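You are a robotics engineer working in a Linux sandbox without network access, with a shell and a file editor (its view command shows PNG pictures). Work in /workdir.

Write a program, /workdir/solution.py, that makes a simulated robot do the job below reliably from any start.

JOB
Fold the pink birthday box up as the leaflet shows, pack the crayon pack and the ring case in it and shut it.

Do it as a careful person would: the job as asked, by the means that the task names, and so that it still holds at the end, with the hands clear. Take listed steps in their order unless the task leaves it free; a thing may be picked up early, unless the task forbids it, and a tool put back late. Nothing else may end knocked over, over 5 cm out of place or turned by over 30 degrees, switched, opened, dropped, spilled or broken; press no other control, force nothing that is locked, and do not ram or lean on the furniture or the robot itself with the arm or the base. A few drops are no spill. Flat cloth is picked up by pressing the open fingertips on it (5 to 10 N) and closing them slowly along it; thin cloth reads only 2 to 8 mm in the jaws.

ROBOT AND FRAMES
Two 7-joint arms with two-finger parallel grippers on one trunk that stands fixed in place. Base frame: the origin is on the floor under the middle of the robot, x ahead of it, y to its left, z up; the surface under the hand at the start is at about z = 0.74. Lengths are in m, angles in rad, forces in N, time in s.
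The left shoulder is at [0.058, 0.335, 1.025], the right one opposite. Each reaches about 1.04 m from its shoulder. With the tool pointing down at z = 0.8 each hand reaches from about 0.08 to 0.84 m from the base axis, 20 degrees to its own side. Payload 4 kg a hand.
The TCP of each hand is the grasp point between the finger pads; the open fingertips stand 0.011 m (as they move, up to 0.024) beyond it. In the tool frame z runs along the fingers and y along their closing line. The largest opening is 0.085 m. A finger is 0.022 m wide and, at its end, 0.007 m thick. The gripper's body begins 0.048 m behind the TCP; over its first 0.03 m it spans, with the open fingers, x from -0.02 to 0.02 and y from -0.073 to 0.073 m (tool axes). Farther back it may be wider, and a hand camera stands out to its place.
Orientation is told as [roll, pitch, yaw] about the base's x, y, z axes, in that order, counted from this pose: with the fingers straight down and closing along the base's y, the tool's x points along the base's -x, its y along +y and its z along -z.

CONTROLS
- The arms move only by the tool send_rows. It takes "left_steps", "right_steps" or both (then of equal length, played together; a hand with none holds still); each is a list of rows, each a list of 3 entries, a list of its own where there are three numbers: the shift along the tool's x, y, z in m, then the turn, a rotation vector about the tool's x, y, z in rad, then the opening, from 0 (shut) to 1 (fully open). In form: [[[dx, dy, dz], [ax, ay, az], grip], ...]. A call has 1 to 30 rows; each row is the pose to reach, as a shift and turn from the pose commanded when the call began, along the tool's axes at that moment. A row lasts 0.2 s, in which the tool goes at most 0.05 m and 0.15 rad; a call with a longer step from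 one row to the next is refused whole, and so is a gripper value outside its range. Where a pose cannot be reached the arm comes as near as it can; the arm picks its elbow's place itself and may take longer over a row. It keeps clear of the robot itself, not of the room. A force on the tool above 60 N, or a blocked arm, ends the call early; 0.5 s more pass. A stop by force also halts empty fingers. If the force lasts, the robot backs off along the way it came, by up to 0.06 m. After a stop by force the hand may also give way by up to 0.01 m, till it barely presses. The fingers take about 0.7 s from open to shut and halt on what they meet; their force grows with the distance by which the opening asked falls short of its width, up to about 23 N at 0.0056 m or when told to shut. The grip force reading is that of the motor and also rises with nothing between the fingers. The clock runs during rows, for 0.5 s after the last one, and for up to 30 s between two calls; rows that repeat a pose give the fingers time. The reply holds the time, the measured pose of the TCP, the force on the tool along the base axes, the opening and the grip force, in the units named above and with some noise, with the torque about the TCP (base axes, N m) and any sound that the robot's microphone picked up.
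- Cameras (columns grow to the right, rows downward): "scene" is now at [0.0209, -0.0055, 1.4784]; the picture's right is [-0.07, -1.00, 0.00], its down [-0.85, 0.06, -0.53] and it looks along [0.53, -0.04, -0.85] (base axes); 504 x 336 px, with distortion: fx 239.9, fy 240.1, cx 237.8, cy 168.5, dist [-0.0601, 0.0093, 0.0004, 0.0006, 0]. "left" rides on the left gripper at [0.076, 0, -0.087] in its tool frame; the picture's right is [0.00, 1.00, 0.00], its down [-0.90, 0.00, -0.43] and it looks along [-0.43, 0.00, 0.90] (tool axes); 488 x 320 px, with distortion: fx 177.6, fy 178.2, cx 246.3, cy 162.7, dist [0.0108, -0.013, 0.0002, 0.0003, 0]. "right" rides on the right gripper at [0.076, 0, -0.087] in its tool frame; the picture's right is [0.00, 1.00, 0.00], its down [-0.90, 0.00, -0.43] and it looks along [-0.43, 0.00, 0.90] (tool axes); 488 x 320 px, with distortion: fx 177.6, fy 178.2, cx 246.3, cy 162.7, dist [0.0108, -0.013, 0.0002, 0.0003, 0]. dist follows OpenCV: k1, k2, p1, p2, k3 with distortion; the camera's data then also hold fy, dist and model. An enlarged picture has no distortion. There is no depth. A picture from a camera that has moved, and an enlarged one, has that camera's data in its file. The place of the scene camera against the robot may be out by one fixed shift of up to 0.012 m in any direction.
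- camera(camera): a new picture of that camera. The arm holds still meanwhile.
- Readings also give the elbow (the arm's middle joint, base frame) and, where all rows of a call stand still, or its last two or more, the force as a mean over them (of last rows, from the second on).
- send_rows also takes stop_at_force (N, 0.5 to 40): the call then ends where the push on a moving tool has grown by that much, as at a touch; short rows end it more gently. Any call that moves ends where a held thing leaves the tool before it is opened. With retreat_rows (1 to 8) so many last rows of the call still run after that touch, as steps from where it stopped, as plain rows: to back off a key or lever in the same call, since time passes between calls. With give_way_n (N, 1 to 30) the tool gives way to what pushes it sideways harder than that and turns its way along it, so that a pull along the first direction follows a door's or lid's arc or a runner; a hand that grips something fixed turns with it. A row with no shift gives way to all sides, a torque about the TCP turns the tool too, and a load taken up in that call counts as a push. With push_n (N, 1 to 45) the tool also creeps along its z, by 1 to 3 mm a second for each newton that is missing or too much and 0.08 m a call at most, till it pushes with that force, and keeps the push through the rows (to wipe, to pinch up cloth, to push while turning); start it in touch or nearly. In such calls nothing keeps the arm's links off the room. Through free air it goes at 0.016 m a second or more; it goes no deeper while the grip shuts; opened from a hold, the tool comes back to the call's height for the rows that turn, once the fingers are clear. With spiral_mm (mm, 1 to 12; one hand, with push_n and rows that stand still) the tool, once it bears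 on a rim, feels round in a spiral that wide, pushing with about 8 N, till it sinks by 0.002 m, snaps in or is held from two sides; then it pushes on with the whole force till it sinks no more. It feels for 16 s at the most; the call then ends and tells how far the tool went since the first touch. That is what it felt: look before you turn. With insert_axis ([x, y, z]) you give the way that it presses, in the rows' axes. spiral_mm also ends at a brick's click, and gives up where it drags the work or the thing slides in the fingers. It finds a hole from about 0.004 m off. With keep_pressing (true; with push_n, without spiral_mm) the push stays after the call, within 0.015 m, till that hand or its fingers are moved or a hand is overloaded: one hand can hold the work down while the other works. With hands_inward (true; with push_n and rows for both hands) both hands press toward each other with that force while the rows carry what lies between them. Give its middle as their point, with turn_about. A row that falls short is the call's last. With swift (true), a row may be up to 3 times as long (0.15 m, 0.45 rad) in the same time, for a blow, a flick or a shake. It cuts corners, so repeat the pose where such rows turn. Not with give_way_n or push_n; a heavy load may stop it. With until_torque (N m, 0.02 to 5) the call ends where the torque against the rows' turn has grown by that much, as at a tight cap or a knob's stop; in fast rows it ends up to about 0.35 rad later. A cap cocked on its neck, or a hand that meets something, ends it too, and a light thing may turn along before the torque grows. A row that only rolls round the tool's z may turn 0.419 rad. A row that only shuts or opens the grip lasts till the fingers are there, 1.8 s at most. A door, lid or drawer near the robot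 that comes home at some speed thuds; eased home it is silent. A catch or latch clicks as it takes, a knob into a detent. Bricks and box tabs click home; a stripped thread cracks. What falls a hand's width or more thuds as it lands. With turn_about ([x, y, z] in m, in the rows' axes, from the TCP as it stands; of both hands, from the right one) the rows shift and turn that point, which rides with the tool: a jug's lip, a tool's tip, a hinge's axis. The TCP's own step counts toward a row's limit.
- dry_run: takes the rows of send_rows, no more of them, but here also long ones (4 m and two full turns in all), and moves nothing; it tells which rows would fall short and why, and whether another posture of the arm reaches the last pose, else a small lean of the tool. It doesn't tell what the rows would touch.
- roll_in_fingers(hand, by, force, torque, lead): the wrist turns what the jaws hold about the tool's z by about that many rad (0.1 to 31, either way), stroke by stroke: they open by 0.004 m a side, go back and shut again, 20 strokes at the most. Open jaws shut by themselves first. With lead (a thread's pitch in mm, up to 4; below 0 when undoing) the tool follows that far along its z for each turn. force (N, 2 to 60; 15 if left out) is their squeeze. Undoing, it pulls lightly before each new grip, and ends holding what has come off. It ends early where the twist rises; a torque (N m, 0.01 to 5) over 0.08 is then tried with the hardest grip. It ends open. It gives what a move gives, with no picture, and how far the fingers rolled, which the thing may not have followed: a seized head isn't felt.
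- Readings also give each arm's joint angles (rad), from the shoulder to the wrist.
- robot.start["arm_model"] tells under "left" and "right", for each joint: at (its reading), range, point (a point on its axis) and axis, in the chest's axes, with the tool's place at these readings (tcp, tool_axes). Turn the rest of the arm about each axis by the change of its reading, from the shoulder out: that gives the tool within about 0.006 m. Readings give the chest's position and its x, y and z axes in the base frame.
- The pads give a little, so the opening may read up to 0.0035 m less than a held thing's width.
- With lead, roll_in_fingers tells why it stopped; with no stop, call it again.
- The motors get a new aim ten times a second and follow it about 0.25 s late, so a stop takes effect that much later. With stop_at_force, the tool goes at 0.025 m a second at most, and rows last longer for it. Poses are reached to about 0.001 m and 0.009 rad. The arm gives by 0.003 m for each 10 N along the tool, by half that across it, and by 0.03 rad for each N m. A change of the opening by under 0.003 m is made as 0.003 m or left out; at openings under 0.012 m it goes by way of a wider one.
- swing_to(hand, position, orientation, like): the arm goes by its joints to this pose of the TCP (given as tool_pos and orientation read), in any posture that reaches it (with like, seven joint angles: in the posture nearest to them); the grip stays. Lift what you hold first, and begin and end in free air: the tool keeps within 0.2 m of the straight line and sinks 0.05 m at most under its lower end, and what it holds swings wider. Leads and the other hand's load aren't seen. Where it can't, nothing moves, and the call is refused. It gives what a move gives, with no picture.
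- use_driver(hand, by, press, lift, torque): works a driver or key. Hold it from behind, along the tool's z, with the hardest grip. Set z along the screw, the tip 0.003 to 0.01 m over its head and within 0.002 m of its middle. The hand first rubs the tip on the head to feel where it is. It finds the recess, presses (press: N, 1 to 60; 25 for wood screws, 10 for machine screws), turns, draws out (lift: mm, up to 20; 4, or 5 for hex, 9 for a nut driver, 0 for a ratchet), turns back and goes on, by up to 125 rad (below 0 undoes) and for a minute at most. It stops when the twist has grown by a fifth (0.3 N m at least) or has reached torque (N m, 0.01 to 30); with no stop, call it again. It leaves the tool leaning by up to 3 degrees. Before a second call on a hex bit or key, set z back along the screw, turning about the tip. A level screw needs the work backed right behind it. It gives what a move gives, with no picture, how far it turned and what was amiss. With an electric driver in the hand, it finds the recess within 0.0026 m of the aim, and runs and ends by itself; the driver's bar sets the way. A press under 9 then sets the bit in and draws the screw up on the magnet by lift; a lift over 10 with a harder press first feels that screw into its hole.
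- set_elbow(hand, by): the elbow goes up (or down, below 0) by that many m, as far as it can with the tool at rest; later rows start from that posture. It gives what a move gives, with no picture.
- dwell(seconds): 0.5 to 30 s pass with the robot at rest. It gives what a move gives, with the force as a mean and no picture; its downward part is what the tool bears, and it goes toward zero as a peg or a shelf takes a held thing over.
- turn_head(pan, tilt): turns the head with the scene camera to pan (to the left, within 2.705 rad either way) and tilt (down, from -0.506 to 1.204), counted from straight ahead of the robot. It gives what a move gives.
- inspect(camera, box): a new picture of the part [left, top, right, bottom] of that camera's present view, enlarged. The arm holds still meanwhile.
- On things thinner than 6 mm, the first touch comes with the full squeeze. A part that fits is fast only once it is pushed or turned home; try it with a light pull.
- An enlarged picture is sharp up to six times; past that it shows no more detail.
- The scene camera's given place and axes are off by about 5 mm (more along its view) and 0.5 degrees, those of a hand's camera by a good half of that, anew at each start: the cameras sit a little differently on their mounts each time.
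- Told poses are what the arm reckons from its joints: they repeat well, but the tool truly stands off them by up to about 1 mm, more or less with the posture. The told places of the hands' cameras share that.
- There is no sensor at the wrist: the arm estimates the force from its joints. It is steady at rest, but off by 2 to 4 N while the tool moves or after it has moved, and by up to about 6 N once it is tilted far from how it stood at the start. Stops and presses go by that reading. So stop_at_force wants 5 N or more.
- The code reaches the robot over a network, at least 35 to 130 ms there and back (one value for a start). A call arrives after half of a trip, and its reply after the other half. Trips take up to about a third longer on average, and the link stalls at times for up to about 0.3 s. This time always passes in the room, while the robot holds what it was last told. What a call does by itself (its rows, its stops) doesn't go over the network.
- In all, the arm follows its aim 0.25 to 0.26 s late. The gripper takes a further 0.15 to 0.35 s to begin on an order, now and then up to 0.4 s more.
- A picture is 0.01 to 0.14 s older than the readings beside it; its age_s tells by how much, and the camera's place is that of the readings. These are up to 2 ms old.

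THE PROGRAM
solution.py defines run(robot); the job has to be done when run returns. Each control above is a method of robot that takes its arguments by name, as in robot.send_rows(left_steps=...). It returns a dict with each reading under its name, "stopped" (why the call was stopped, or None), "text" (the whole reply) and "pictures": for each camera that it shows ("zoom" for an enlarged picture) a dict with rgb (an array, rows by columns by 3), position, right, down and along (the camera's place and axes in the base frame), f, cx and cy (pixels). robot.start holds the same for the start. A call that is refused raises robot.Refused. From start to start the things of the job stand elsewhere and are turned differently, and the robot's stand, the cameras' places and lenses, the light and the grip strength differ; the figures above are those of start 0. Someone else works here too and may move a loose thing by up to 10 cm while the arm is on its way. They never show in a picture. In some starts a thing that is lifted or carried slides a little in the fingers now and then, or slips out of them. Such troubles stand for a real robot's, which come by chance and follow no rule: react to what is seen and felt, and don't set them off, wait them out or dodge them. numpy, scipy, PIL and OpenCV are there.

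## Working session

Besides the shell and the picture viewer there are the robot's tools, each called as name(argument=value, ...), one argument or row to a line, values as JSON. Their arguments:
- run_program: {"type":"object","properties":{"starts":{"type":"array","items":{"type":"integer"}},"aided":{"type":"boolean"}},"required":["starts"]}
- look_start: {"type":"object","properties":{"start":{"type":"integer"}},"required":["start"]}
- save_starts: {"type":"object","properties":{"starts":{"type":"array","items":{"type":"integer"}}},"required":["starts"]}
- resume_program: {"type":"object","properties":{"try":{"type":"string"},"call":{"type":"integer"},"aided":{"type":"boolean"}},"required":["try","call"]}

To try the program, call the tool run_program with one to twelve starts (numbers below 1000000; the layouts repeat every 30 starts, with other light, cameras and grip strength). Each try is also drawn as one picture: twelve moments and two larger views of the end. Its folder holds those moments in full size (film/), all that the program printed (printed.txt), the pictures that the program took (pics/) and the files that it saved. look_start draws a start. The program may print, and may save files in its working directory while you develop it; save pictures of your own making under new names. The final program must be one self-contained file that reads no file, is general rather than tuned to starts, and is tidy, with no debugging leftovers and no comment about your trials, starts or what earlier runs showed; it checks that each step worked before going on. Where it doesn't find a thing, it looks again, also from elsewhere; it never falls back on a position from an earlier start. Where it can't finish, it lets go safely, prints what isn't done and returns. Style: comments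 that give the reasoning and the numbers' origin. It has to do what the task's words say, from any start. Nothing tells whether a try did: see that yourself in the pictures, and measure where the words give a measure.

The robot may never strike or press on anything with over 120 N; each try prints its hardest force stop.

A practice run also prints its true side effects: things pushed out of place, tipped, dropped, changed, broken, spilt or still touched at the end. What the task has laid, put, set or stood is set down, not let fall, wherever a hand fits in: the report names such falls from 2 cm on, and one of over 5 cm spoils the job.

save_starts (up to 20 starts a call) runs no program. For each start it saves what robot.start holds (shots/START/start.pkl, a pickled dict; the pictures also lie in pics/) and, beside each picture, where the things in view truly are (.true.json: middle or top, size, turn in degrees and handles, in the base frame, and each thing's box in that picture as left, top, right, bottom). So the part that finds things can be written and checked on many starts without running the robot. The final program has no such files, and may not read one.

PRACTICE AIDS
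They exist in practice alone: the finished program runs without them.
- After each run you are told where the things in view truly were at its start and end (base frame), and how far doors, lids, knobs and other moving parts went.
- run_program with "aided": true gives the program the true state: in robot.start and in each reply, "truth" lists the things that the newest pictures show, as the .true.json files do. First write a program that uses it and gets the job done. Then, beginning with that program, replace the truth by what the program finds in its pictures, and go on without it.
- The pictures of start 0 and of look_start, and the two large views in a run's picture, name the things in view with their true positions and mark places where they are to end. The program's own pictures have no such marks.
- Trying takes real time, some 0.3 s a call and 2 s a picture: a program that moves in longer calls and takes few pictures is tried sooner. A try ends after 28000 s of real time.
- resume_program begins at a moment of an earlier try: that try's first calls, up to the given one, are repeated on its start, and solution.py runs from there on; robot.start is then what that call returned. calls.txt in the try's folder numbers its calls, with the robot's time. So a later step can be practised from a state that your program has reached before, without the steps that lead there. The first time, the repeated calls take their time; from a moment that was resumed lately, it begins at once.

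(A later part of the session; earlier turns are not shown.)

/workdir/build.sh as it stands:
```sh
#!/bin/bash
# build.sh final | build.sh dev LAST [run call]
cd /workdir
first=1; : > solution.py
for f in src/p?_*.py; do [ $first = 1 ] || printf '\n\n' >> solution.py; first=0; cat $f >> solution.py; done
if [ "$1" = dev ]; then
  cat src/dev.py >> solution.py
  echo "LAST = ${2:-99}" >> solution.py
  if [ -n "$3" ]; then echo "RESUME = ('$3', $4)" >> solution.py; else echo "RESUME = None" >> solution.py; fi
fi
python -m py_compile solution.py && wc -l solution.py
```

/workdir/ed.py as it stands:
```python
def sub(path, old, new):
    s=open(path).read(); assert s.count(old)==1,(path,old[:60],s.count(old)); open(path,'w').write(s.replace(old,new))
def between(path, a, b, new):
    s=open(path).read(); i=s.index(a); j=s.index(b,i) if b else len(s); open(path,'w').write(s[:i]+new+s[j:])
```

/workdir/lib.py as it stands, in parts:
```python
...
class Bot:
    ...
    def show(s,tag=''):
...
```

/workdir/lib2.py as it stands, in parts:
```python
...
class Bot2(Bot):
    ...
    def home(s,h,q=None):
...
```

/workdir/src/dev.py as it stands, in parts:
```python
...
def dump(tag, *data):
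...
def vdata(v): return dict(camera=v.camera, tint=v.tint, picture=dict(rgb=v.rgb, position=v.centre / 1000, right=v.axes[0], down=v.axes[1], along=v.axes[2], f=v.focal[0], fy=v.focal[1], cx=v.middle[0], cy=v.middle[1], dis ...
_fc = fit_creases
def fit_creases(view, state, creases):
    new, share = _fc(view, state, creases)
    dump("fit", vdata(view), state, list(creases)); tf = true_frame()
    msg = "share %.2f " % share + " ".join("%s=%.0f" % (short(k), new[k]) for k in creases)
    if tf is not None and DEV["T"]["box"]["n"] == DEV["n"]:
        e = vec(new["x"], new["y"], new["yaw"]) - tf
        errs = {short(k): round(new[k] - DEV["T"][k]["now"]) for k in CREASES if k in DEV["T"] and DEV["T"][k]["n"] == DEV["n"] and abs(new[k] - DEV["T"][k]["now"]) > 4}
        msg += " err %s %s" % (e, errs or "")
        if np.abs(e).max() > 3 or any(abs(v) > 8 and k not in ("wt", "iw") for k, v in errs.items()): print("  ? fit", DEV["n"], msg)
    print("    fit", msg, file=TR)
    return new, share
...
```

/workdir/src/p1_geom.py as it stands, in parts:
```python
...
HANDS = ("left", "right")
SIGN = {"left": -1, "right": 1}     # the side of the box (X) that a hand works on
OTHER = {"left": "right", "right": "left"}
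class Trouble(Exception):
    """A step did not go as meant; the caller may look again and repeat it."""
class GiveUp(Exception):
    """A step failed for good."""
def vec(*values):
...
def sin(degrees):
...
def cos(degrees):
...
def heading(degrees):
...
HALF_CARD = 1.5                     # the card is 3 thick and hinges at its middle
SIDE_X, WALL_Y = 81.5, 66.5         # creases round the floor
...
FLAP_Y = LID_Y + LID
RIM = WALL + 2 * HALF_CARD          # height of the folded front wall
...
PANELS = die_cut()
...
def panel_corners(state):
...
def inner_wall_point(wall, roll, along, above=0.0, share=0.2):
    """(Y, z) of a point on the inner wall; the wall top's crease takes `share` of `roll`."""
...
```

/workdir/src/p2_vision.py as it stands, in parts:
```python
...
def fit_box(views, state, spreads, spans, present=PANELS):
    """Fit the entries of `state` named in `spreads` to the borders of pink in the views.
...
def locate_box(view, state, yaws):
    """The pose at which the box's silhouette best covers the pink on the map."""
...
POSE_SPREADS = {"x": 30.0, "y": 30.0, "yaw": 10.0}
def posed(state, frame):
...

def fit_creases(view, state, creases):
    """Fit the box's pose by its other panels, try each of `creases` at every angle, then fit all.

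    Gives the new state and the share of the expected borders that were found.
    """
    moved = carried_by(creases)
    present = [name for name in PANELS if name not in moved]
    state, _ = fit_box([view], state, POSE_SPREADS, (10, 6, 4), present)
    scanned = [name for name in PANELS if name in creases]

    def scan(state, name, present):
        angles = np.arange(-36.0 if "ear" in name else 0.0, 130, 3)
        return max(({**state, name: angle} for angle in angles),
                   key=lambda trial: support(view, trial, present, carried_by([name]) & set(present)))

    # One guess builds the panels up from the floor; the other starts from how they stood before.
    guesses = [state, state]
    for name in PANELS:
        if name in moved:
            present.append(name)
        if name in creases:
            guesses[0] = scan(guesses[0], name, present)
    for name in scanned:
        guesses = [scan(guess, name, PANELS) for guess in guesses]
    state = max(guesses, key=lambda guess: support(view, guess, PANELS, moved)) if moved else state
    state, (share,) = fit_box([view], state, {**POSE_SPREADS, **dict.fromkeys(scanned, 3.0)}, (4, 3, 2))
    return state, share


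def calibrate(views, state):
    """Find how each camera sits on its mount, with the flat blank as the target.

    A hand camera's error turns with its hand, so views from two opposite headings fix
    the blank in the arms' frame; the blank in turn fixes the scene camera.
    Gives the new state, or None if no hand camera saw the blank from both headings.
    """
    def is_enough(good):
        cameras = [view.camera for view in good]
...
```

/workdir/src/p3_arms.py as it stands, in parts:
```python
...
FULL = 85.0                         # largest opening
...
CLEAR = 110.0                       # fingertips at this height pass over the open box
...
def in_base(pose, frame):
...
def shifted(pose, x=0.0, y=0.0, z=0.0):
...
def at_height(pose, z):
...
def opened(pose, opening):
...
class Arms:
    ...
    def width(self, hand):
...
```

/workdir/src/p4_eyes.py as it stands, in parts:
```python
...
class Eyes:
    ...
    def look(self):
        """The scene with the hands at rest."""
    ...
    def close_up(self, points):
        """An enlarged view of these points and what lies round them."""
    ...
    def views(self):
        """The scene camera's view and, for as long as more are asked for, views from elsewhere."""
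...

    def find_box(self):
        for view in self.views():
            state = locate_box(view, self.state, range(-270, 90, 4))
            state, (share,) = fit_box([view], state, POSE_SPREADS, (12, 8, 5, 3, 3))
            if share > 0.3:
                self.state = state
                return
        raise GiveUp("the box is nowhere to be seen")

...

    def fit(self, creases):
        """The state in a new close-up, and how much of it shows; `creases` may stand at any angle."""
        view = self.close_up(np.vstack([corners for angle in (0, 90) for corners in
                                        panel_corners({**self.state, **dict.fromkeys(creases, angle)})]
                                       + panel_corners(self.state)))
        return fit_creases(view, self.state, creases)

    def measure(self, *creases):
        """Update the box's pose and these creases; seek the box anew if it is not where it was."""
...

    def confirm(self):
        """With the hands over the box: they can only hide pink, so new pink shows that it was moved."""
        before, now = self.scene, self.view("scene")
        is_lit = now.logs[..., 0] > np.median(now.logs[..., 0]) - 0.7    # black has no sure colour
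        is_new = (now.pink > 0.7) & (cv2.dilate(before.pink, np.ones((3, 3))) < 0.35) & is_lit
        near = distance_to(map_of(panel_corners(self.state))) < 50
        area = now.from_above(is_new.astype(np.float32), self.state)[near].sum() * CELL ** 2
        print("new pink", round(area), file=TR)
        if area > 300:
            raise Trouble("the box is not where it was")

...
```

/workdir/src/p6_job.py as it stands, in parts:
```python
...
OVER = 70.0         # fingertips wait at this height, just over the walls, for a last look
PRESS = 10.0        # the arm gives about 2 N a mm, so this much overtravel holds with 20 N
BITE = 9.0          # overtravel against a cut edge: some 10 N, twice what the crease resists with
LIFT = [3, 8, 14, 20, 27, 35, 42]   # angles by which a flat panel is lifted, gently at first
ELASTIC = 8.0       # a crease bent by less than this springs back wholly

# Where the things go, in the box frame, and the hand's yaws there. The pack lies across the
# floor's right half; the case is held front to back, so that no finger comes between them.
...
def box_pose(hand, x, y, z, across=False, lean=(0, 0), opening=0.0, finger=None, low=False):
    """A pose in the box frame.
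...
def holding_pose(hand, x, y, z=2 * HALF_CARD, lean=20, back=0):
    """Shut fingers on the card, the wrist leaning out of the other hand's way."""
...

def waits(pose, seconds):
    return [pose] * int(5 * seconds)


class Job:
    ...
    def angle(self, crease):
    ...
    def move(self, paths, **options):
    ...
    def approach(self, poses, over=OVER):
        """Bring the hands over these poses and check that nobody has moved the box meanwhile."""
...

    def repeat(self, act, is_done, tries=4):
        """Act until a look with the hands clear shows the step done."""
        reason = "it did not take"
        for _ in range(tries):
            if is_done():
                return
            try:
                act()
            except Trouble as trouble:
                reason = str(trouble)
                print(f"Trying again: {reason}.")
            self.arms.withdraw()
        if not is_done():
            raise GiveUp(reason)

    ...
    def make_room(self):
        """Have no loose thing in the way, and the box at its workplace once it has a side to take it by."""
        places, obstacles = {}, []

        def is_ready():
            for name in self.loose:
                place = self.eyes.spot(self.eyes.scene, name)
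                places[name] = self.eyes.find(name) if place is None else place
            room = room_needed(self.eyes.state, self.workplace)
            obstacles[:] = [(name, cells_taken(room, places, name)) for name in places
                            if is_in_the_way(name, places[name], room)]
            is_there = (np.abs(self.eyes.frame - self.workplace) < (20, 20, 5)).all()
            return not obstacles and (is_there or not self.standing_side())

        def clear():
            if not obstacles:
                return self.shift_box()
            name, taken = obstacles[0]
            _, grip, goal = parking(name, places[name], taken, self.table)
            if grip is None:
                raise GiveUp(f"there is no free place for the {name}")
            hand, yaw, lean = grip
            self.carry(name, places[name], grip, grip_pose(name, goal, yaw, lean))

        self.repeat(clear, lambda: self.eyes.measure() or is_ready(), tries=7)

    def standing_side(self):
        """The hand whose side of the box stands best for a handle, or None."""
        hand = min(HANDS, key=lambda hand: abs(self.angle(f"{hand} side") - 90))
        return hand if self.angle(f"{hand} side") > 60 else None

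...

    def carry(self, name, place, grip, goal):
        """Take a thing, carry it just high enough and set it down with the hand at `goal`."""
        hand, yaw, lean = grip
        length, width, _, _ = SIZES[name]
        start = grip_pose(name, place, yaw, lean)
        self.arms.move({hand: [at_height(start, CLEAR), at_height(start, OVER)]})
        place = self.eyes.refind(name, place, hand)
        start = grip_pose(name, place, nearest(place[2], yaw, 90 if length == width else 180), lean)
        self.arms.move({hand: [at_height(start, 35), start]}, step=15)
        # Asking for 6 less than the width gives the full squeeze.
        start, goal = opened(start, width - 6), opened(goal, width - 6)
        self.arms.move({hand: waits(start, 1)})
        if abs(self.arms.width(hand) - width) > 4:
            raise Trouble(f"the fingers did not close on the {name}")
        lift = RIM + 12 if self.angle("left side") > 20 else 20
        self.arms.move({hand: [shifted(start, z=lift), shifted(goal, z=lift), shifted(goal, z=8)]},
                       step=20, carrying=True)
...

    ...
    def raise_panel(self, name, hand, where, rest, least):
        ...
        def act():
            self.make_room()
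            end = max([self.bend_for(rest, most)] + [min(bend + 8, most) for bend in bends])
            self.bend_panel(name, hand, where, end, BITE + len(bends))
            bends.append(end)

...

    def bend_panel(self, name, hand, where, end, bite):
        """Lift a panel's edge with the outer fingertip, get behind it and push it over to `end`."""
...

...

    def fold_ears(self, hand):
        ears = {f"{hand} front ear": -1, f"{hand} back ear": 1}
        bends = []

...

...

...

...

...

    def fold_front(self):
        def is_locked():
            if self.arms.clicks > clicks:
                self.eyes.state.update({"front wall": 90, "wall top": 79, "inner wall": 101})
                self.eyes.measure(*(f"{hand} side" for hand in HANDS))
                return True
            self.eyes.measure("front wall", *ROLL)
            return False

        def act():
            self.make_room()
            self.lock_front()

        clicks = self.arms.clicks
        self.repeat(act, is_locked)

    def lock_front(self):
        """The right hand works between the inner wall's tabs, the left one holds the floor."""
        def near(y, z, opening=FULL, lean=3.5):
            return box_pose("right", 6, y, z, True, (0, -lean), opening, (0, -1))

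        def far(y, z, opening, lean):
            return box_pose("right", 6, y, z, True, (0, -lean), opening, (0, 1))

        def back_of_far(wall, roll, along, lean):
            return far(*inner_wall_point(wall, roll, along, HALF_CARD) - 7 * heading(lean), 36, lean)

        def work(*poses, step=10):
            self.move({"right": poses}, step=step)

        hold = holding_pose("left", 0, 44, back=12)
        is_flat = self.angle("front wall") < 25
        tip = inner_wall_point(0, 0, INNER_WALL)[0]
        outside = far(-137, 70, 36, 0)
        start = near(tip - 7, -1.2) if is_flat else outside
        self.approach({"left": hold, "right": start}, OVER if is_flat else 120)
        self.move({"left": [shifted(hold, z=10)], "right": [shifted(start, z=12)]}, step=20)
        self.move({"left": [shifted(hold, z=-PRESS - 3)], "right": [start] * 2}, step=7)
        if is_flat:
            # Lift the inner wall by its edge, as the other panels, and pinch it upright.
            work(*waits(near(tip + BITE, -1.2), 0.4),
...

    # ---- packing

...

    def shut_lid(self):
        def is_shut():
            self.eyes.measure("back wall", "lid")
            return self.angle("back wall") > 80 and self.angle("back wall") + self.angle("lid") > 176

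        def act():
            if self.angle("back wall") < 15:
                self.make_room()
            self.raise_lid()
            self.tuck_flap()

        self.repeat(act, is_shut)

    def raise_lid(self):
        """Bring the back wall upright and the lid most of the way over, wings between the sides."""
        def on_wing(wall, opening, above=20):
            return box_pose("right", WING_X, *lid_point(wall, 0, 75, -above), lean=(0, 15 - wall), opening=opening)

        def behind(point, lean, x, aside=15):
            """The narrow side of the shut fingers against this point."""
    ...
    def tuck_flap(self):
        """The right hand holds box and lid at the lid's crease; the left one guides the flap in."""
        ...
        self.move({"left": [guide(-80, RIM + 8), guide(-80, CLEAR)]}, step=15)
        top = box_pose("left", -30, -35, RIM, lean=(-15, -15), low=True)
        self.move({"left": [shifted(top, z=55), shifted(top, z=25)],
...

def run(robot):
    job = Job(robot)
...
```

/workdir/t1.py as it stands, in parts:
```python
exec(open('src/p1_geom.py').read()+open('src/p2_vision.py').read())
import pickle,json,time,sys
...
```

```bash
cd /workdir; sed -n '/== 6/,$p' runs/046_start2/trace.txt | grep -v thing | cut -c1-150 | head -72
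```

```text
== 6 raising and locking the front wall
138 0 camera 
139 0 inspect 
    fit share 0.81 fw=1 wt=-0 iw=-0 err [ 1.5 -0.7 -0. ] 
140 0 camera 
141 0 inspect 
    fit share 0.80  err [ 1.5 -0.7 -0. ] 
142 275  l [ 0. 44. 70.] F[ 1.  1. -1.] w0.0 r [   7. -137.   56.] F[-1.  1.  1.] w85.1 
143 0 camera 
new pink 0
144 276  l [ 1. 43. 17.] F[ 0. -1. -0.] w0.0 r [   6. -137.   13.] F[1. 0. 0.] w85.1 
145 278  l [ 1. 44.  6.] F[-3. -5. 20.] w0.0 r [   6. -138.    1.] F[0. 1. 0.] w85.1 
146 282  l [ 1. 48.  6.] F[-1. -1. 18.] w0.0 r [  6. -86.  39.] F[-0. -3.  3.] w85.1 b@[ 426.  -17.  741. -118.    0.] iw=22 wt=51 fw=5 
147 286  l [ 1. 48.  6.] F[-1. -1. 18.] w0.0 r [   6. -118.   39.] F[-1.  5.  1.] w3.3 iw=26 wt=54 fw=8 
148 293  l [ 1. 48.  7.] F[-1. -1. 20.] w0.0 r [  6. -65.  78.] F[-0. -2. -2.] w3.0 b@[ 426.  -17.  746. -118.    4.] iw=-8 wt=11 fw=84 bw=4 rfe=89 
149 294  l [ 1. 48.  7.] F[-1. -2. 20.] w0.0 r [  6. -65.  78.] F[-0. -2. -2.] w3.0 
150 296  l [ 1. 48.  6.] F[-1. -0. 19.] w0.0 r [  6. -44.  81.] F[ 2. -1.  1.] w44.0 b@[ 426.  -17.  741. -118.    0.] iw=4 wt=35 fw=74 bw=0 
151 302  l [ 1. 48.  6.] F[-1. -0. 19.] w0.0 r [  5. -15.  47.] F[0. 2. 3.] w45.5 lfe=95 iw=19 wt=80 fw=90 ls=88 rs=88 rfe=95 
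152 305  l [ 1. 48.  6.] F[-1. -0. 18.] w0.0 r [   6. -106.   59.] F[-0.  2.  0.] w43.7 lfe=87 iw=6 wt=43 fw=50 ls=84 rs=84 rfe=87 
153 307  l [ 1. 48.  6.] F[-1. -0. 18.] w0.0 r [   6. -155.   70.] F[ 1. -1.  0.] w35.5 
154 312  l [ 1. 48.  6.] F[-1. -0. 18.] w0.0 r [  6. -59.  53.] F[1. 1. 4.] w35.9 lfe=98 iw=11 wt=65 fw=91 rfe=98 
155 313  l [ 1. 48.  6.] F[-1.  0. 18.] w0.0 r [  6. -52.  56.] F[-0.  0.  3.] w31.8 
156 314  l [ 1. 48.  6.] F[-1. -0. 18.] w0.0 r [  6. -52.  50.] F[-0. -1.  7.] w32.6 iw=18 wt=75 ls=87 rs=87 
157 315  l [ 1. 48.  6.] F[-1.  0. 18.] w0.0 r [  6. -53.  44.] F[ 0. -0.  4.] w32.6 lfe=94 wt=91 ls=89 rs=89 rfe=94 
158 316  l [ 1. 48.  6.] F[-1.  0. 18.] w0.0 r [  6. -54.  40.] F[-0.  0.  8.] w28.9 iw=23 wt=98 
159 317  l [ 1. 48.  6.] F[-1. -0. 19.] w0.0 r [  6. -54.  36.] F[-0.  3.  8.] w22.6 iw=39 
160 318  l [ 1. 48.  6.] F[-1. -0. 18.] w0.0 r [  5. -56.  31.] F[3. 5. 7.] w17.8 lfe=91 iw=59 rfe=91 
161 320  l [ 1. 48.  6.] F[-1. -0. 19.] w0.0 r [  5. -57.  31.] F[4. 4. 9.] w16.6 iw=62 fw=89 
162 321  l [ 1. 48.  6.] F[-1.  0. 18.] w0.0 r [  5. -58.  31.] F[ 4.  5. 12.] w16.6 
163 324  l [-59. -62.  69.] F[1. 1. 2.] w0.0 r [  4. -63.  31.] F[ 1. -1. 10.] w16.6 b@[ 421.  -13.  741. -118.    0.] 
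164 326  l [-59. -61.  56.] F[-0.  2. 14.] w0.0 r [  4. -63.  31.] F[ 1. -1. 10.] w16.6 wt=97 
165 328  l [-59. -61.  56.] F[-0.  2. 14.] w0.0 r [  4. -63.  31.] F[-1.  0.  9.] w16.6 
166 330  l [-59. -61.  56.] F[ 0.  2. 14.] w0.0 r [  4. -63.  31.] F[-0. -1. 10.] w16.6 
167 331  l [-59. -61.  56.] F[-0.  2. 14.] w0.0 r [  4. -63.  31.] F[ 2. -1. 22.] w16.6 
168 332  l [-59. -61.  56.] F[-0.  2. 14.] w0.0 r [  4. -63.  31.] F[ 5. -1. 31.] w16.6 
169 334  l [-59. -61.  56.] F[-0.  2. 14.] w0.0 r [  4. -63.  31.] F[ 9. -2. 43.] w16.6 
170 336  l [-60. -62.  79.] F[-1.  0. -3.] w0.0 r [  6. -63.  25.] F[0. 2. 2.] w40.7 b@[ 417.  -10.  741. -118.    0.] iw=49 wt=87 
171 337  l [-60. -62. 110.] F[-1.  2. -2.] w0.0 r [  6. -63. 110.] F[ 1.  2. -0.] w40.3 b@[ 422.  -14.  742. -118.    0.] lfe=87 iw=36 wt=56 fw=52 ls=
172 341  l [-329. -202.  150.] F[-1.  0. -1.] w0.0 r [324. 146. 151.] F[0. 0. 0.] w0.0 
173 0 camera 
174 0 inspect 
    fit share 0.67 fw=50 wt=18 iw=0 err [ 0.9 -0.2 -0.2] {'wt': -39, 'iw': -36}
175 0 camera 
176 0 inspect 
    fit share 0.67  err [ 1.  -0.4 -0.2] {'wt': -39, 'iw': -36}
177 348  l [  1.  44. 120.] F[ 1. -0. -0.] w0.0 r [   5. -155.  118.] F[ 1.  1. -1.] w35.9 
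178 0 camera 
new pink 0
179 350  l [-0. 44. 17.] F[ 0.  1. -0.] w0.0 r [   6. -155.   82.] F[-2.  1.  0.] w35.9 
180 352  l [ 0. 44.  6.] F[-2. -5. 20.] w0.0 r [   6. -155.   70.] F[2. 0. 1.] w35.9 lbe=82 
181 357  l [ 1. 45.  6.] F[-2. -4. 20.] w0.0 r [  5. -59.  55.] F[ 2. -1.  4.] w38.1 lfe=96 iw=28 wt=70 fw=81 rfe=93 
182 358  l [ 0. 45.  6.] F[-2. -4. 20.] w0.0 r [  5. -53.  57.] F[-0. -1.  5.] w33.7 wt=61 fw=89 
183 360  l [ 1. 45.  6.] F[-1. -3. 19.] w0.0 r [  5. -55.  52.] F[ 1. -6.  9.] w33.7 iw=33 rfe=97 
184 361  l [ 1. 45.  6.] F[-2. -3. 19.] w0.0 r [  5. -57.  49.] F[ 2. -6. 16.] w34.4 iw=47 wt=59 
185 362  l [ 0. 45.  6.] F[-2. -3. 19.] w0.0 r [  5. -59.  47.] F[ 4. -7. 22.] w33.7 iw=59 wt=61 ls=86 rs=86 rfe=95 
186 363  l [ 0. 45.  6.] F[-2. -3. 19.] w0.0 r [  5. -61.  44.] F[ 5. -8. 24.] w34.4 lfe=94 iw=68 wt=64 
187 365  l [ 0. 45.  6.] F[-2. -3. 19.] w0.0 r [  5. -63.  40.] F[ 5. -9. 23.] w33.7 iw=80 wt=68 
188 366  l [ 0. 46.  6.] F[-2. -3. 19.] w0.0 r [  4. -64.  33.] F[ 2. -5. 13.] w31.4 lfe=92 iw=90 wt=76 ls=88 rs=88 rfe=92 
189 367  l [ 0. 46.  6.] F[-2. -3. 19.] w0.0 r [  4. -64.  33.] F[ 2. -3. 13.] w31.4 
190 371  l [-59. -62.  69.] F[-2.  1. -1.] w0.0 r [  4. -64.  33.] F[ 2. -3. 13.] w31.4 
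191 373  l [-59. -62.  59.] F[-2. -4. 24.] w0.0 r [  4. -64.  33.] F[ 2. -3. 13.] w31.4 
192 375  l [-59. -62.  59.] F[-2. -4. 23.] w0.0 r [  4. -64.  39.] F[ 4. -2. 26.] w25.9 iw=88 wt=79 
195 380  l [-59. -61.  58.] F[-1. -2. 20.] w0.0 r [  4. -64.  36.] F[ 4.  3. 24.] w27.8 b@[ 420.  -15.  742. -120.    0.] iw=58 wt=97 
196 382  l [-59. -60.  58.] F[-0. -2. 19.] w0.0 r [  3. -62.  26.] F[ 2.  4. 18.] w33.7 iw=63 
197 383  l [-59. -60.  58.] F[-0. -2. 19.] w0.0 r [  3. -61.  21.] F[ 1.  7. 16.] w35.2 
198 384  l [-59. -61.  58.] F[-0. -2. 19.] w0.0 r [  2. -59.  16.] F[ 2.  9. 19.] w36.3 
199 387  l [-60. -61.  78.] F[-1. -1. -2.] w0.0 r [  5. -66.  24.] F[0. 3. 5.] w45.9 b@[ 399.  -11.  744. -128.    2.] iw=58 wt=77 fw=86 
200 389  r [  5. -67.  19.] F[-1.  2.  3.] w70.7 b@[ 385.   -4.  742. -128.    0.] wt=74 
201 390  l [-60. -61. 108.] F[ 1.  2. -2.] w0.0 r [  7. -67. 107.] F[ 1.  1. -1.] w65.9 lfe=87 iw=52 wt=57 fw=52 ls=84 rs=84 rfe=87 
202 394  l [-328. -201.  148.] F[-1.  3.  0.] w0.0 r [323. 146. 151.] F[2. 1. 0.] w0.0 
203 0 camera 
204 0 inspect 
```

View /workdir/runs/046_start21/film.png

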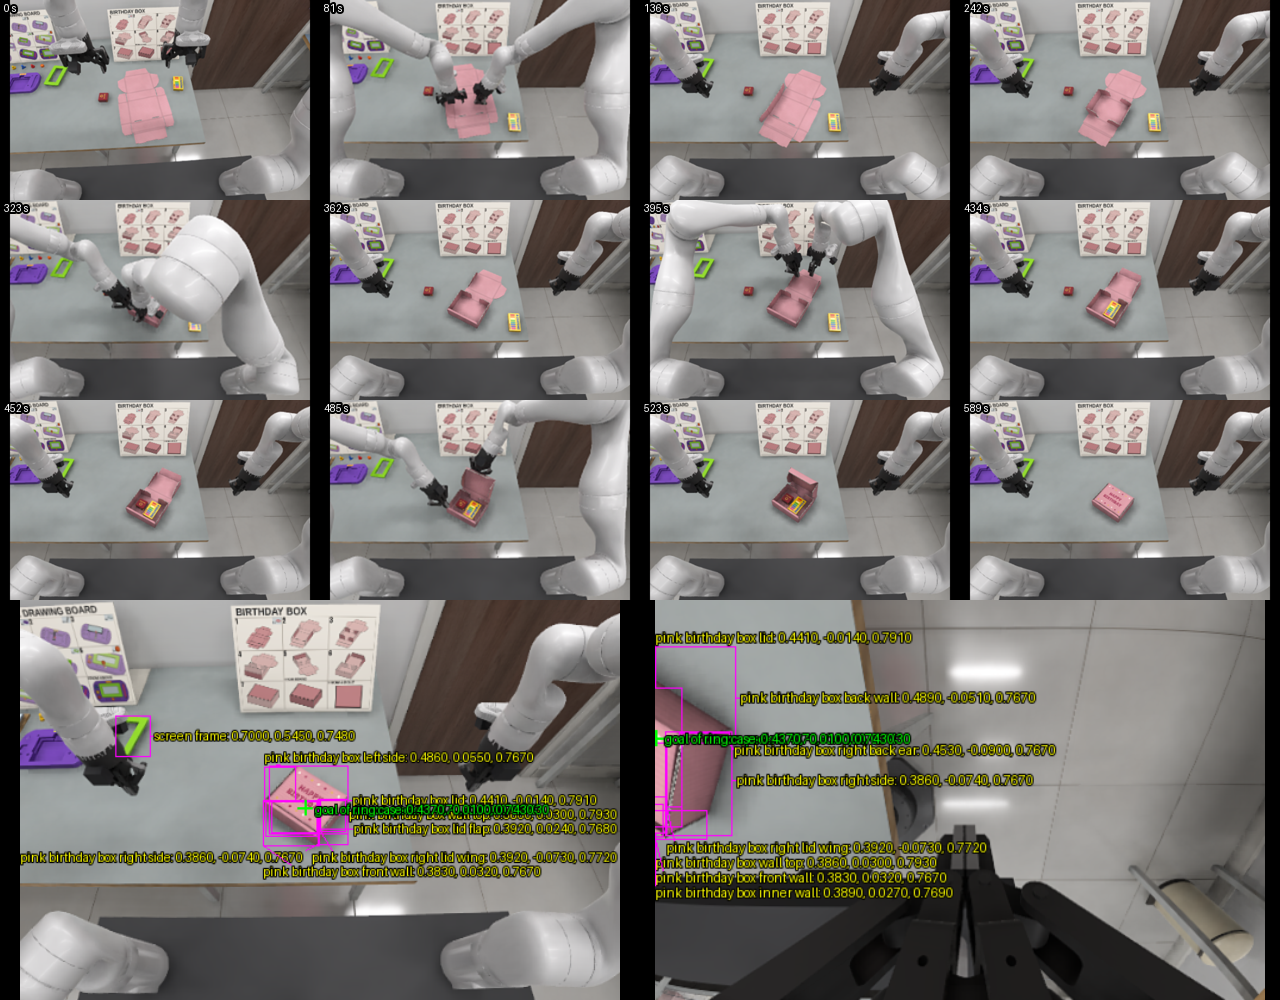

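```bash
cd /workdir; python - <<'E'
from ed import *
J='src/p6_job.py'
# ---- vision with outcomes
sub('src/p2_vision.py','def fit_creases(view, state, creases):','def fit_creases(view, state, creases, outcomes):')
sub('src/p2_vision.py','''    Gives the new state and the share of the expected borders that were found.
    """
    moved''','''    `outcomes` are likely sets of angles. Gives the new state and the share of its borders that show.
    """
    moved''')
sub('src/p2_vision.py','''    # One guess builds the panels up from the floor; the other starts from how they stood before.
    guesses = [state, state]''','''    # One guess builds the panels up from the floor; the others start from the likely outcomes.
    guesses = [state] + [{**state, **outcome} for outcome in outcomes]''')
between('src/p4_eyes.py','    def find_box(self','    def calibrate','''    def find_box(self, outcomes=({},)):
        # The flat blank may point any way; a shut box looks the same from behind, but turns little.
        yaws = range(-270, 90, 4) if self.state["back wall"] < 15 else self.state["yaw"] + np.arange(-44, 45, 4)
        for view in self.views():
            guesses = [locate_box(view, {**self.state, **outcome}, yaws) for outcome in outcomes]
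            state, (share,) = max((fit_box([view], guess, POSE_SPREADS, (12, 8, 5, 3, 3)) for guess in guesses),
                                  key=lambda fit: fit[1])
            if share > 0.3:
                self.state = state
                return
        raise GiveUp("the box is nowhere to be seen")

''')
between('src/p4_eyes.py','    def fit(self','    def confirm','''    def measure(self, *creases, outcomes=({},)):
        """Update the box's pose and these creases; seek the box anew if it is not where it was."""
        def fit():
            extremes = [{**self.state, **dict.fromkeys(creases, angle)} for angle in (0, 90)] + [self.state]
            view = self.close_up(np.vstack([np.vstack(panel_corners(state)) for state in extremes]))
            return fit_creases(view, self.state, creases, outcomes)

        self.look()
        state, share = fit()
        if share < 0.5:     # a true fit shows 0.65 or more of its borders, a false one under 0.3
            self.find_box(outcomes)
            state, share = fit()
        self.state = state

''')
sub('src/dev.py','''def fit_creases(view, state, creases):
    new, share = _fc(view, state, creases)
    dump("fit", vdata(view), state, list(creases))''','''def fit_creases(view, state, creases, outcomes):
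    new, share = _fc(view, state, creases, outcomes)
    dump("fit", vdata(view), state, list(creases), outcomes)''')
sub('src/dev.py','''abs(v) > 8 and k not in ("wt", "iw")''','''abs(v) > 15 and k not in ("wt", "iw", "f")''')

# ---- panel poses shared by several steps
sub(J,'''def waits(pose, seconds):''','''class Edge:
    """Poses of a hand at the free edge of a panel that hinges on the table."""

    def __init__(self, name, hand, where):
        _, self.out, outline = PANELS[name]
        self.hand = hand
        self.length = np.ptp(outline @ self.out)
        self.hinge = self.out * (outline[0] @ self.out) + np.abs(self.out[::-1]) * where

    def finger(self, away, z, angle=0):
        """The outer fingertip so far from the crease.

        A slight lean keeps the inner finger off the card; as the panel goes over, it closes up.
        """
        lean, opening = np.interp(angle, (80, 130), (3.5, 20)), np.interp(angle, (65, 100), (FULL, 30))
        return box_pose(self.hand, *self.hinge + self.out * away, z, bool(self.out[1]), self.out * lean, opening, self.out)

    def behind(self, angle):
        """The fingertip on the panel's outer face. It rises with the edge, which would jam if it slid."""
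        if angle >= 85:
            return self.finger(*(self.length - 11) * heading(angle) + HALF_CARD * vec(sin(angle), 1 - cos(angle)), angle)
        away = self.length * cos(angle) + HALF_CARD * sin(angle) - np.interp(angle, (30, 75), (4, 0))
        return self.finger(away, max(3, self.length * sin(angle) - 9.5), angle)

    def push(self, angle, end):
        """From beside a panel that stands at `angle`, under it and on to `end`."""
        angles = np.append(np.arange(max(18, angle - 15), end, 9), end)
        return [shifted(self.behind(angles[0]), *7 * self.out)] + [self.behind(each) for each in angles]


def near_finger(y, z, opening, lean=0):
    """The right hand astride the front wall, between the tabs, by its outer fingertip."""
    return box_pose("right", FRONT_X, y, z, True, (0, -lean), opening, (0, -1))


def far_finger(y, z, opening, lean=0):
    return box_pose("right", FRONT_X, y, z, True, (0, -lean), opening, (0, 1))


def waits(pose, seconds):''')
sub(J,'''ELASTIC = 8.0 ''','''FRONT_X = 6.0       # the right hand works here, in the gap between the front ears
ELASTIC = 8.0 ''')
between(J,'    def bend_panel(self','    def fold_ears','''    def bend_panel(self, name, hand, where, end, hold, bite):
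        """While the other hand holds, lift a panel's edge, get behind it and push it over to `end`."""
        edge = Edge(name, hand, where)
        length = edge.length
        is_flat = self.angle(name) < 12
        push = edge.push(self.angle(name), end)
        # The fingertip is set on the table itself, to be sure that it is below the card's top.
        self.hold_and_reach(OTHER[hand], hold, edge.finger(length + 7, -1.2) if is_flat else push[0])
        if is_flat:
            # Pushed against the cut edge, the pad lifts it by friction; the crease then keeps a gap.
            # The card creeps away under the push, so the lift follows at once.
            self.move({hand: [edge.finger(length - bite, -1.2)] * 2
                       + [edge.finger(*(length - bite) * heading(a)) for a in (3, 8, 14, 20, 27, 35, 42, 42)]}, step=8)
            self.move({hand: [edge.finger(*(length + 2) * heading(30)), edge.finger(*(length + 7) * heading(15))]}, step=12)
        self.move({hand: push + waits(push[-1], 3)}, step=10)
        back = [edge.behind(a) for a in np.arange(end - 15, self.kept * end - 25, -15)]
        self.move({hand: back + [shifted(back[-1], *7 * edge.out, 30)]}, step=20)

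''')
sub(J,'''LIFT = [3, 8, 14, 20, 27, 35, 42]   # angles by which a flat panel is lifted, gently at first
''','')
sub(J,'''            self.bend_panel(name, hand, where, end, BITE + len(bends))''','''            hold = holding_pose(OTHER[hand], -35 * SIGN[hand], FLAP_Y - 75 if name == "flap" else where)
            self.bend_panel(name, hand, where, end, hold, BITE + len(bends))''')
sub(J,'''    def repeat(self, act''','''    def hold_and_reach(self, holder, hold, start, over=OVER):
        """One hand presses the box down at `hold`; the other comes down to `start`."""
        worker = OTHER[holder]
        self.approach({holder: hold, worker: start}, over)
        self.move({holder: [shifted(hold, z=10)], worker: [shifted(start, z=12)]}, step=20)
        self.move({holder: [shifted(hold, z=-PRESS)], worker: [start] * 2}, step=7)

    def repeat(self, act''')
sub(J,'PRESS = 10.0        # the arm gives about 2 N a mm, so this much overtravel holds with 20 N','PRESS = 12.0        # the arm gives nearly 2 N a mm, so this much overtravel holds with 20 N')
between(J,'    def fold_front(self):','    # ---- packing','''    def fold_front(self):
        def is_locked():
            if self.arms.clicks > clicks:
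                self.eyes.state.update(LOCKED)
                self.eyes.measure(*(f"{hand} side" for hand in HANDS))
                return True
            self.eyes.measure("front wall", "inner wall", outcomes=({}, SPRUNG_FRONT))
            return False

        def act():
            self.make_room()
            if self.angle("front wall") > 25:
                self.lock_front()
            elif self.angle("inner wall") > 18:
                self.raise_front()
            else:
                # Of the two creases at the wall top, the one that yields first takes nearly all
                # the roll. Were it the outer one, the inner wall would jam on the floor.
                self.bend_panel("inner wall", "right", FRONT_X, 62, holding_pose("left", -60, -115, lean=30), BITE)

        clicks = self.arms.clicks
        self.repeat(act, is_locked, tries=8)

    def raise_front(self):
        """Pinch the inner wall, draw the front wall up by it and crease both so that they stay up."""
        def work(*poses, step=10):
            self.move({"right": poses}, step=step)

        push = Edge("inner wall", "right", FRONT_X).push(self.angle("inner wall"), 64)
        self.hold_and_reach("left", holding_pose("left", 0, 44, back=12), push[0])
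        work(*push, near_finger(-137, 37, FULL, 3.5), near_finger(-126, 36, FULL, 3.5), step=8)
        work(*(near_finger(-126, 26, opening) for opening in np.linspace(FULL, 8, 14)), *waits(near_finger(-123.5, 26, 0), 1))
        if not 1.5 < self.arms.width("right") < 6:
            raise Trouble("the fingers did not close on the inner wall")
        work(*(near_finger(*inner_wall_point(a, 90 - a, 20), 0) for a in range(10, 91, 10)), *waits(near_finger(-63, 79, 0), 3))
        # The fingers open and the outer one tips the inner wall in over the ears.
        work(*waits(near_finger(-63, 79, 12), 0.6),
             *(near_finger(*inner_wall_point(90, 5, 24, HALF_CARD), opening) for opening in (20, 28, 36, 44)))
        rolls = [near_finger(*inner_wall_point(90, roll, 30, HALF_CARD), 44) for roll in range(20, 121, 10)]
        work(*rolls, *waits(rolls[-1], 3), step=6)
        work(*(near_finger(*inner_wall_point(*angles, 30, HALF_CARD), 44)
               for angles in ((90, 90), (80, 70), (60, 60), (40, 50), (30, 40))), near_finger(-135, CLEAR, 44), step=15)

    def lock_front(self):
        """Roll the inner wall over the ears, squeeze it to the front wall and press its tabs home."""
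        def work(*poses, step=10):
            self.move({"right": poses}, step=step)

        def back_of_far(wall, roll, along, lean):
            return far_finger(*inner_wall_point(wall, roll, along, HALF_CARD) - 7 * heading(lean), 36, lean)

        hold = holding_pose("left", 0, 44, back=12)
        self.hold_and_reach("left", hold, far_finger(-137, 70, 36), 120)
        # The inner finger rolls it over, while the lean keeps the outer one outside the front wall.
        work(*(back_of_far(*each) for each in ((50, 65, 26, 4), (70, 70, 26, 12), (85, 80, 26, 20), (90, 90, 30, 20))), step=6)
        for roll, opening, lean in ((90, 32, 15), (105, 32, 12), (120, 31, 8), (135, 28, 4),
                                    (150, 22, 0), (165, 16, 0), (178, 10, 0)):
            work(*waits(far_finger(*inner_wall_point(90, roll, 26, HALF_CARD, 0.5), opening, lean), 0.6))
        pinch = far_finger(-63.1, 26.6, 0)
        work(*waits(pinch, 0.6))
        # Three layers of card are 9 thick.
        if self.arms.width("right") > 15:
            self.move({"right": waits(opened(pinch, 40), 1)})
            raise Trouble("the inner wall did not come round")
        # The tabs reach their slots only when the wall's top is pressed down with some 30 N.
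        top = holding_pose("left", -60, -62, RIM, 30)
        self.move({"left": [at_height(hold, 25), at_height(hold, 90), shifted(top, z=30), shifted(top, z=10)]}, step=20)
        self.move({"left": [shifted(top, z=-9)]}, step=4)
        clicks = self.arms.clicks
        for opening, deeper in ((6, 0), (9.3, 0), (9.3, 6), (0, 10), (0, 16)):
            work(*waits(opened(shifted(pinch, z=-deeper), opening), 0.6), step=4)
            if self.arms.clicks >= clicks + 2:
                break
        self.move({"left": [shifted(top, z=20)], "right": waits(opened(pinch, 40), 1)}, step=10)

''')
sub(J,'''# Where the things go,''','''# How the front and the lid stand when they hold, and when they have sprung back from there.
LOCKED = {"front wall": 90, "wall top": 79, "inner wall": 101}
SPRUNG_FRONT = {"front wall": 50, "wall top": 15, "inner wall": 55}
SHUT = {"back wall": 88, "lid": 92}
SPRUNG_LID = {"back wall": 51, "lid": 46}

# Where the things go,''')
between(J,'    def shut_lid(self):','    def raise_lid','''    def shut_lid(self):
        def lid_angle():
            return self.angle("back wall") + self.angle("lid")

        def is_shut():
            self.eyes.measure("back wall", "lid", outcomes=({}, SPRUNG_LID, SHUT))
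            return self.angle("back wall") > 80 and lid_angle() > 173

        def act():
            if lid_angle() > 155:   # only a flap that is tucked in holds the lid this low
                return self.press_lid()
            self.make_room()
            self.raise_lid()
            self.tuck_flap()
            self.press_lid()

        self.repeat(act, is_shut)

''')
between(J,'        top = box_pose("left", -30, -35, RIM','def run(robot)','''
    def press_lid(self):
        """Press the lid's front down flush, and stay a while for the creases to settle."""
        top = holding_pose("left", -15, -32, RIM, 15, -15)
        self.move({"left": [at_height(top, CLEAR), shifted(top, z=30)]}, step=15)
        self.move({"left": waits(shifted(top, z=-4), 3)}, step=3)
        self.move({"left": [shifted(top, z=20)]}, step=5)


''')
E
sed -n '/def tuck_flap/,/def run/p' src/p6_job.py; ./build.sh dev 13
```

```text
    def tuck_flap(self):
        """The right hand holds box and lid at the lid's crease; the left one guides the flap in."""
        def on_crease(lid, along=8, deeper=0):
            """The flat of the fingertips on the lid; leaning them turns it."""
            return shifted(box_pose("right", -50, *lid_point(90, lid, along), lean=(0, 90 - lid)), z=-deeper)

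        def guide(y, z):
            return box_pose("left", -30, y - 11, z)

        def behind_flap(angle):
            y, z = lid_point(90, 62, LID, 0) + FLAP * heading(152 + angle)
            return guide(y - HALF_CARD, max(z - 10, RIM + 4))

        self.move({"right": [on_crease(62, 20, -1), on_crease(62)]}, step=5)
        self.move({"right": [on_crease(62, deeper=12)]}, step=4)
        first = self.angle("flap")
        self.move({"left": [holding_pose("left", -70, -65, RIM + 8, 30), box_pose("left", -75, -120, 80, True, (-20, 0)),
                            shifted(behind_flap(first), y=-20)]}, step=15)
        self.move({"left": [behind_flap(a) for a in np.linspace(first, 101, 7)]}, step=4)
        # The flap's edge slides down the guide and in behind the inner wall, whose face is at -58.
        self.move({"right": [on_crease(lid, deeper=15) for lid in (66, 70, 74, 78)], "left": [guide(-56, RIM + 4)]},
                  step=3, turn=1)
        self.move({"left": [guide(-80, RIM + 8), guide(-80, CLEAR)]}, step=15)

    def press_lid(self):
        """Press the lid's front down flush, and stay a while for the creases to settle."""
        top = holding_pose("left", -15, -32, RIM, 15, -15)
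        self.move({"left": [at_height(top, CLEAR), shifted(top, z=30)]}, step=15)
        self.move({"left": waits(shifted(top, z=-4), 3)}, step=3)
        self.move({"left": [shifted(top, z=20)]}, step=5)


def run(robot):
1604 solution.py
```

```bash
cd /workdir; python - <<'E'
from ed import *
J='src/p6_job.py'
between(J,'    def standing_side(self):','    def carry(self','''    def handle(self):
        """The hand and its pose astride a wall that stands, above the things in the box; or None."""
        if self.angle("front wall") > 80:   # here the hand's camera keeps clear of a raised lid
            return "right", box_pose("right", 0, 3.4 - WALL_Y, 34, True, opening=36)
        hand = min(HANDS, key=lambda hand: abs(self.angle(f"{hand} side") - 90))
        s, angle = SIGN[hand], self.angle(f"{hand} side")
        if angle < 60:
            return None
        return hand, box_pose(hand, s * (SIDE_X + 33 * cos(angle)), 0, 34, lean=(s * (90 - angle), 0), opening=36)

    def shift_box(self):
        """Pinch a wall and slide the box to its workplace."""
        (hand, astride), start = self.handle(), self.eyes.frame
        pinch = opened(astride, 0)
        self.approach({hand: astride})
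        self.move({hand: [astride] + waits(pinch, 1)}, step=12)
        if not 1.2 < self.arms.width(hand) < 12:
            raise Trouble("the fingers did not close on the box's wall")
        self.arms.move({hand: [in_base(pinch, start + (self.workplace - start) * t) for t in np.linspace(0, 1, 8)]},
                       step=12, turn=4)
        self.eyes.state = posed(self.eyes.state, self.workplace)
        self.move({hand: waits(astride, 1)})

''')
sub(J,'(is_there or not self.standing_side())','(is_there or not self.handle())')
sub(J,'once it has a side to take it by','once it has a wall to take it by')
E
./build.sh dev 13
```

```text
1606 solution.py
```

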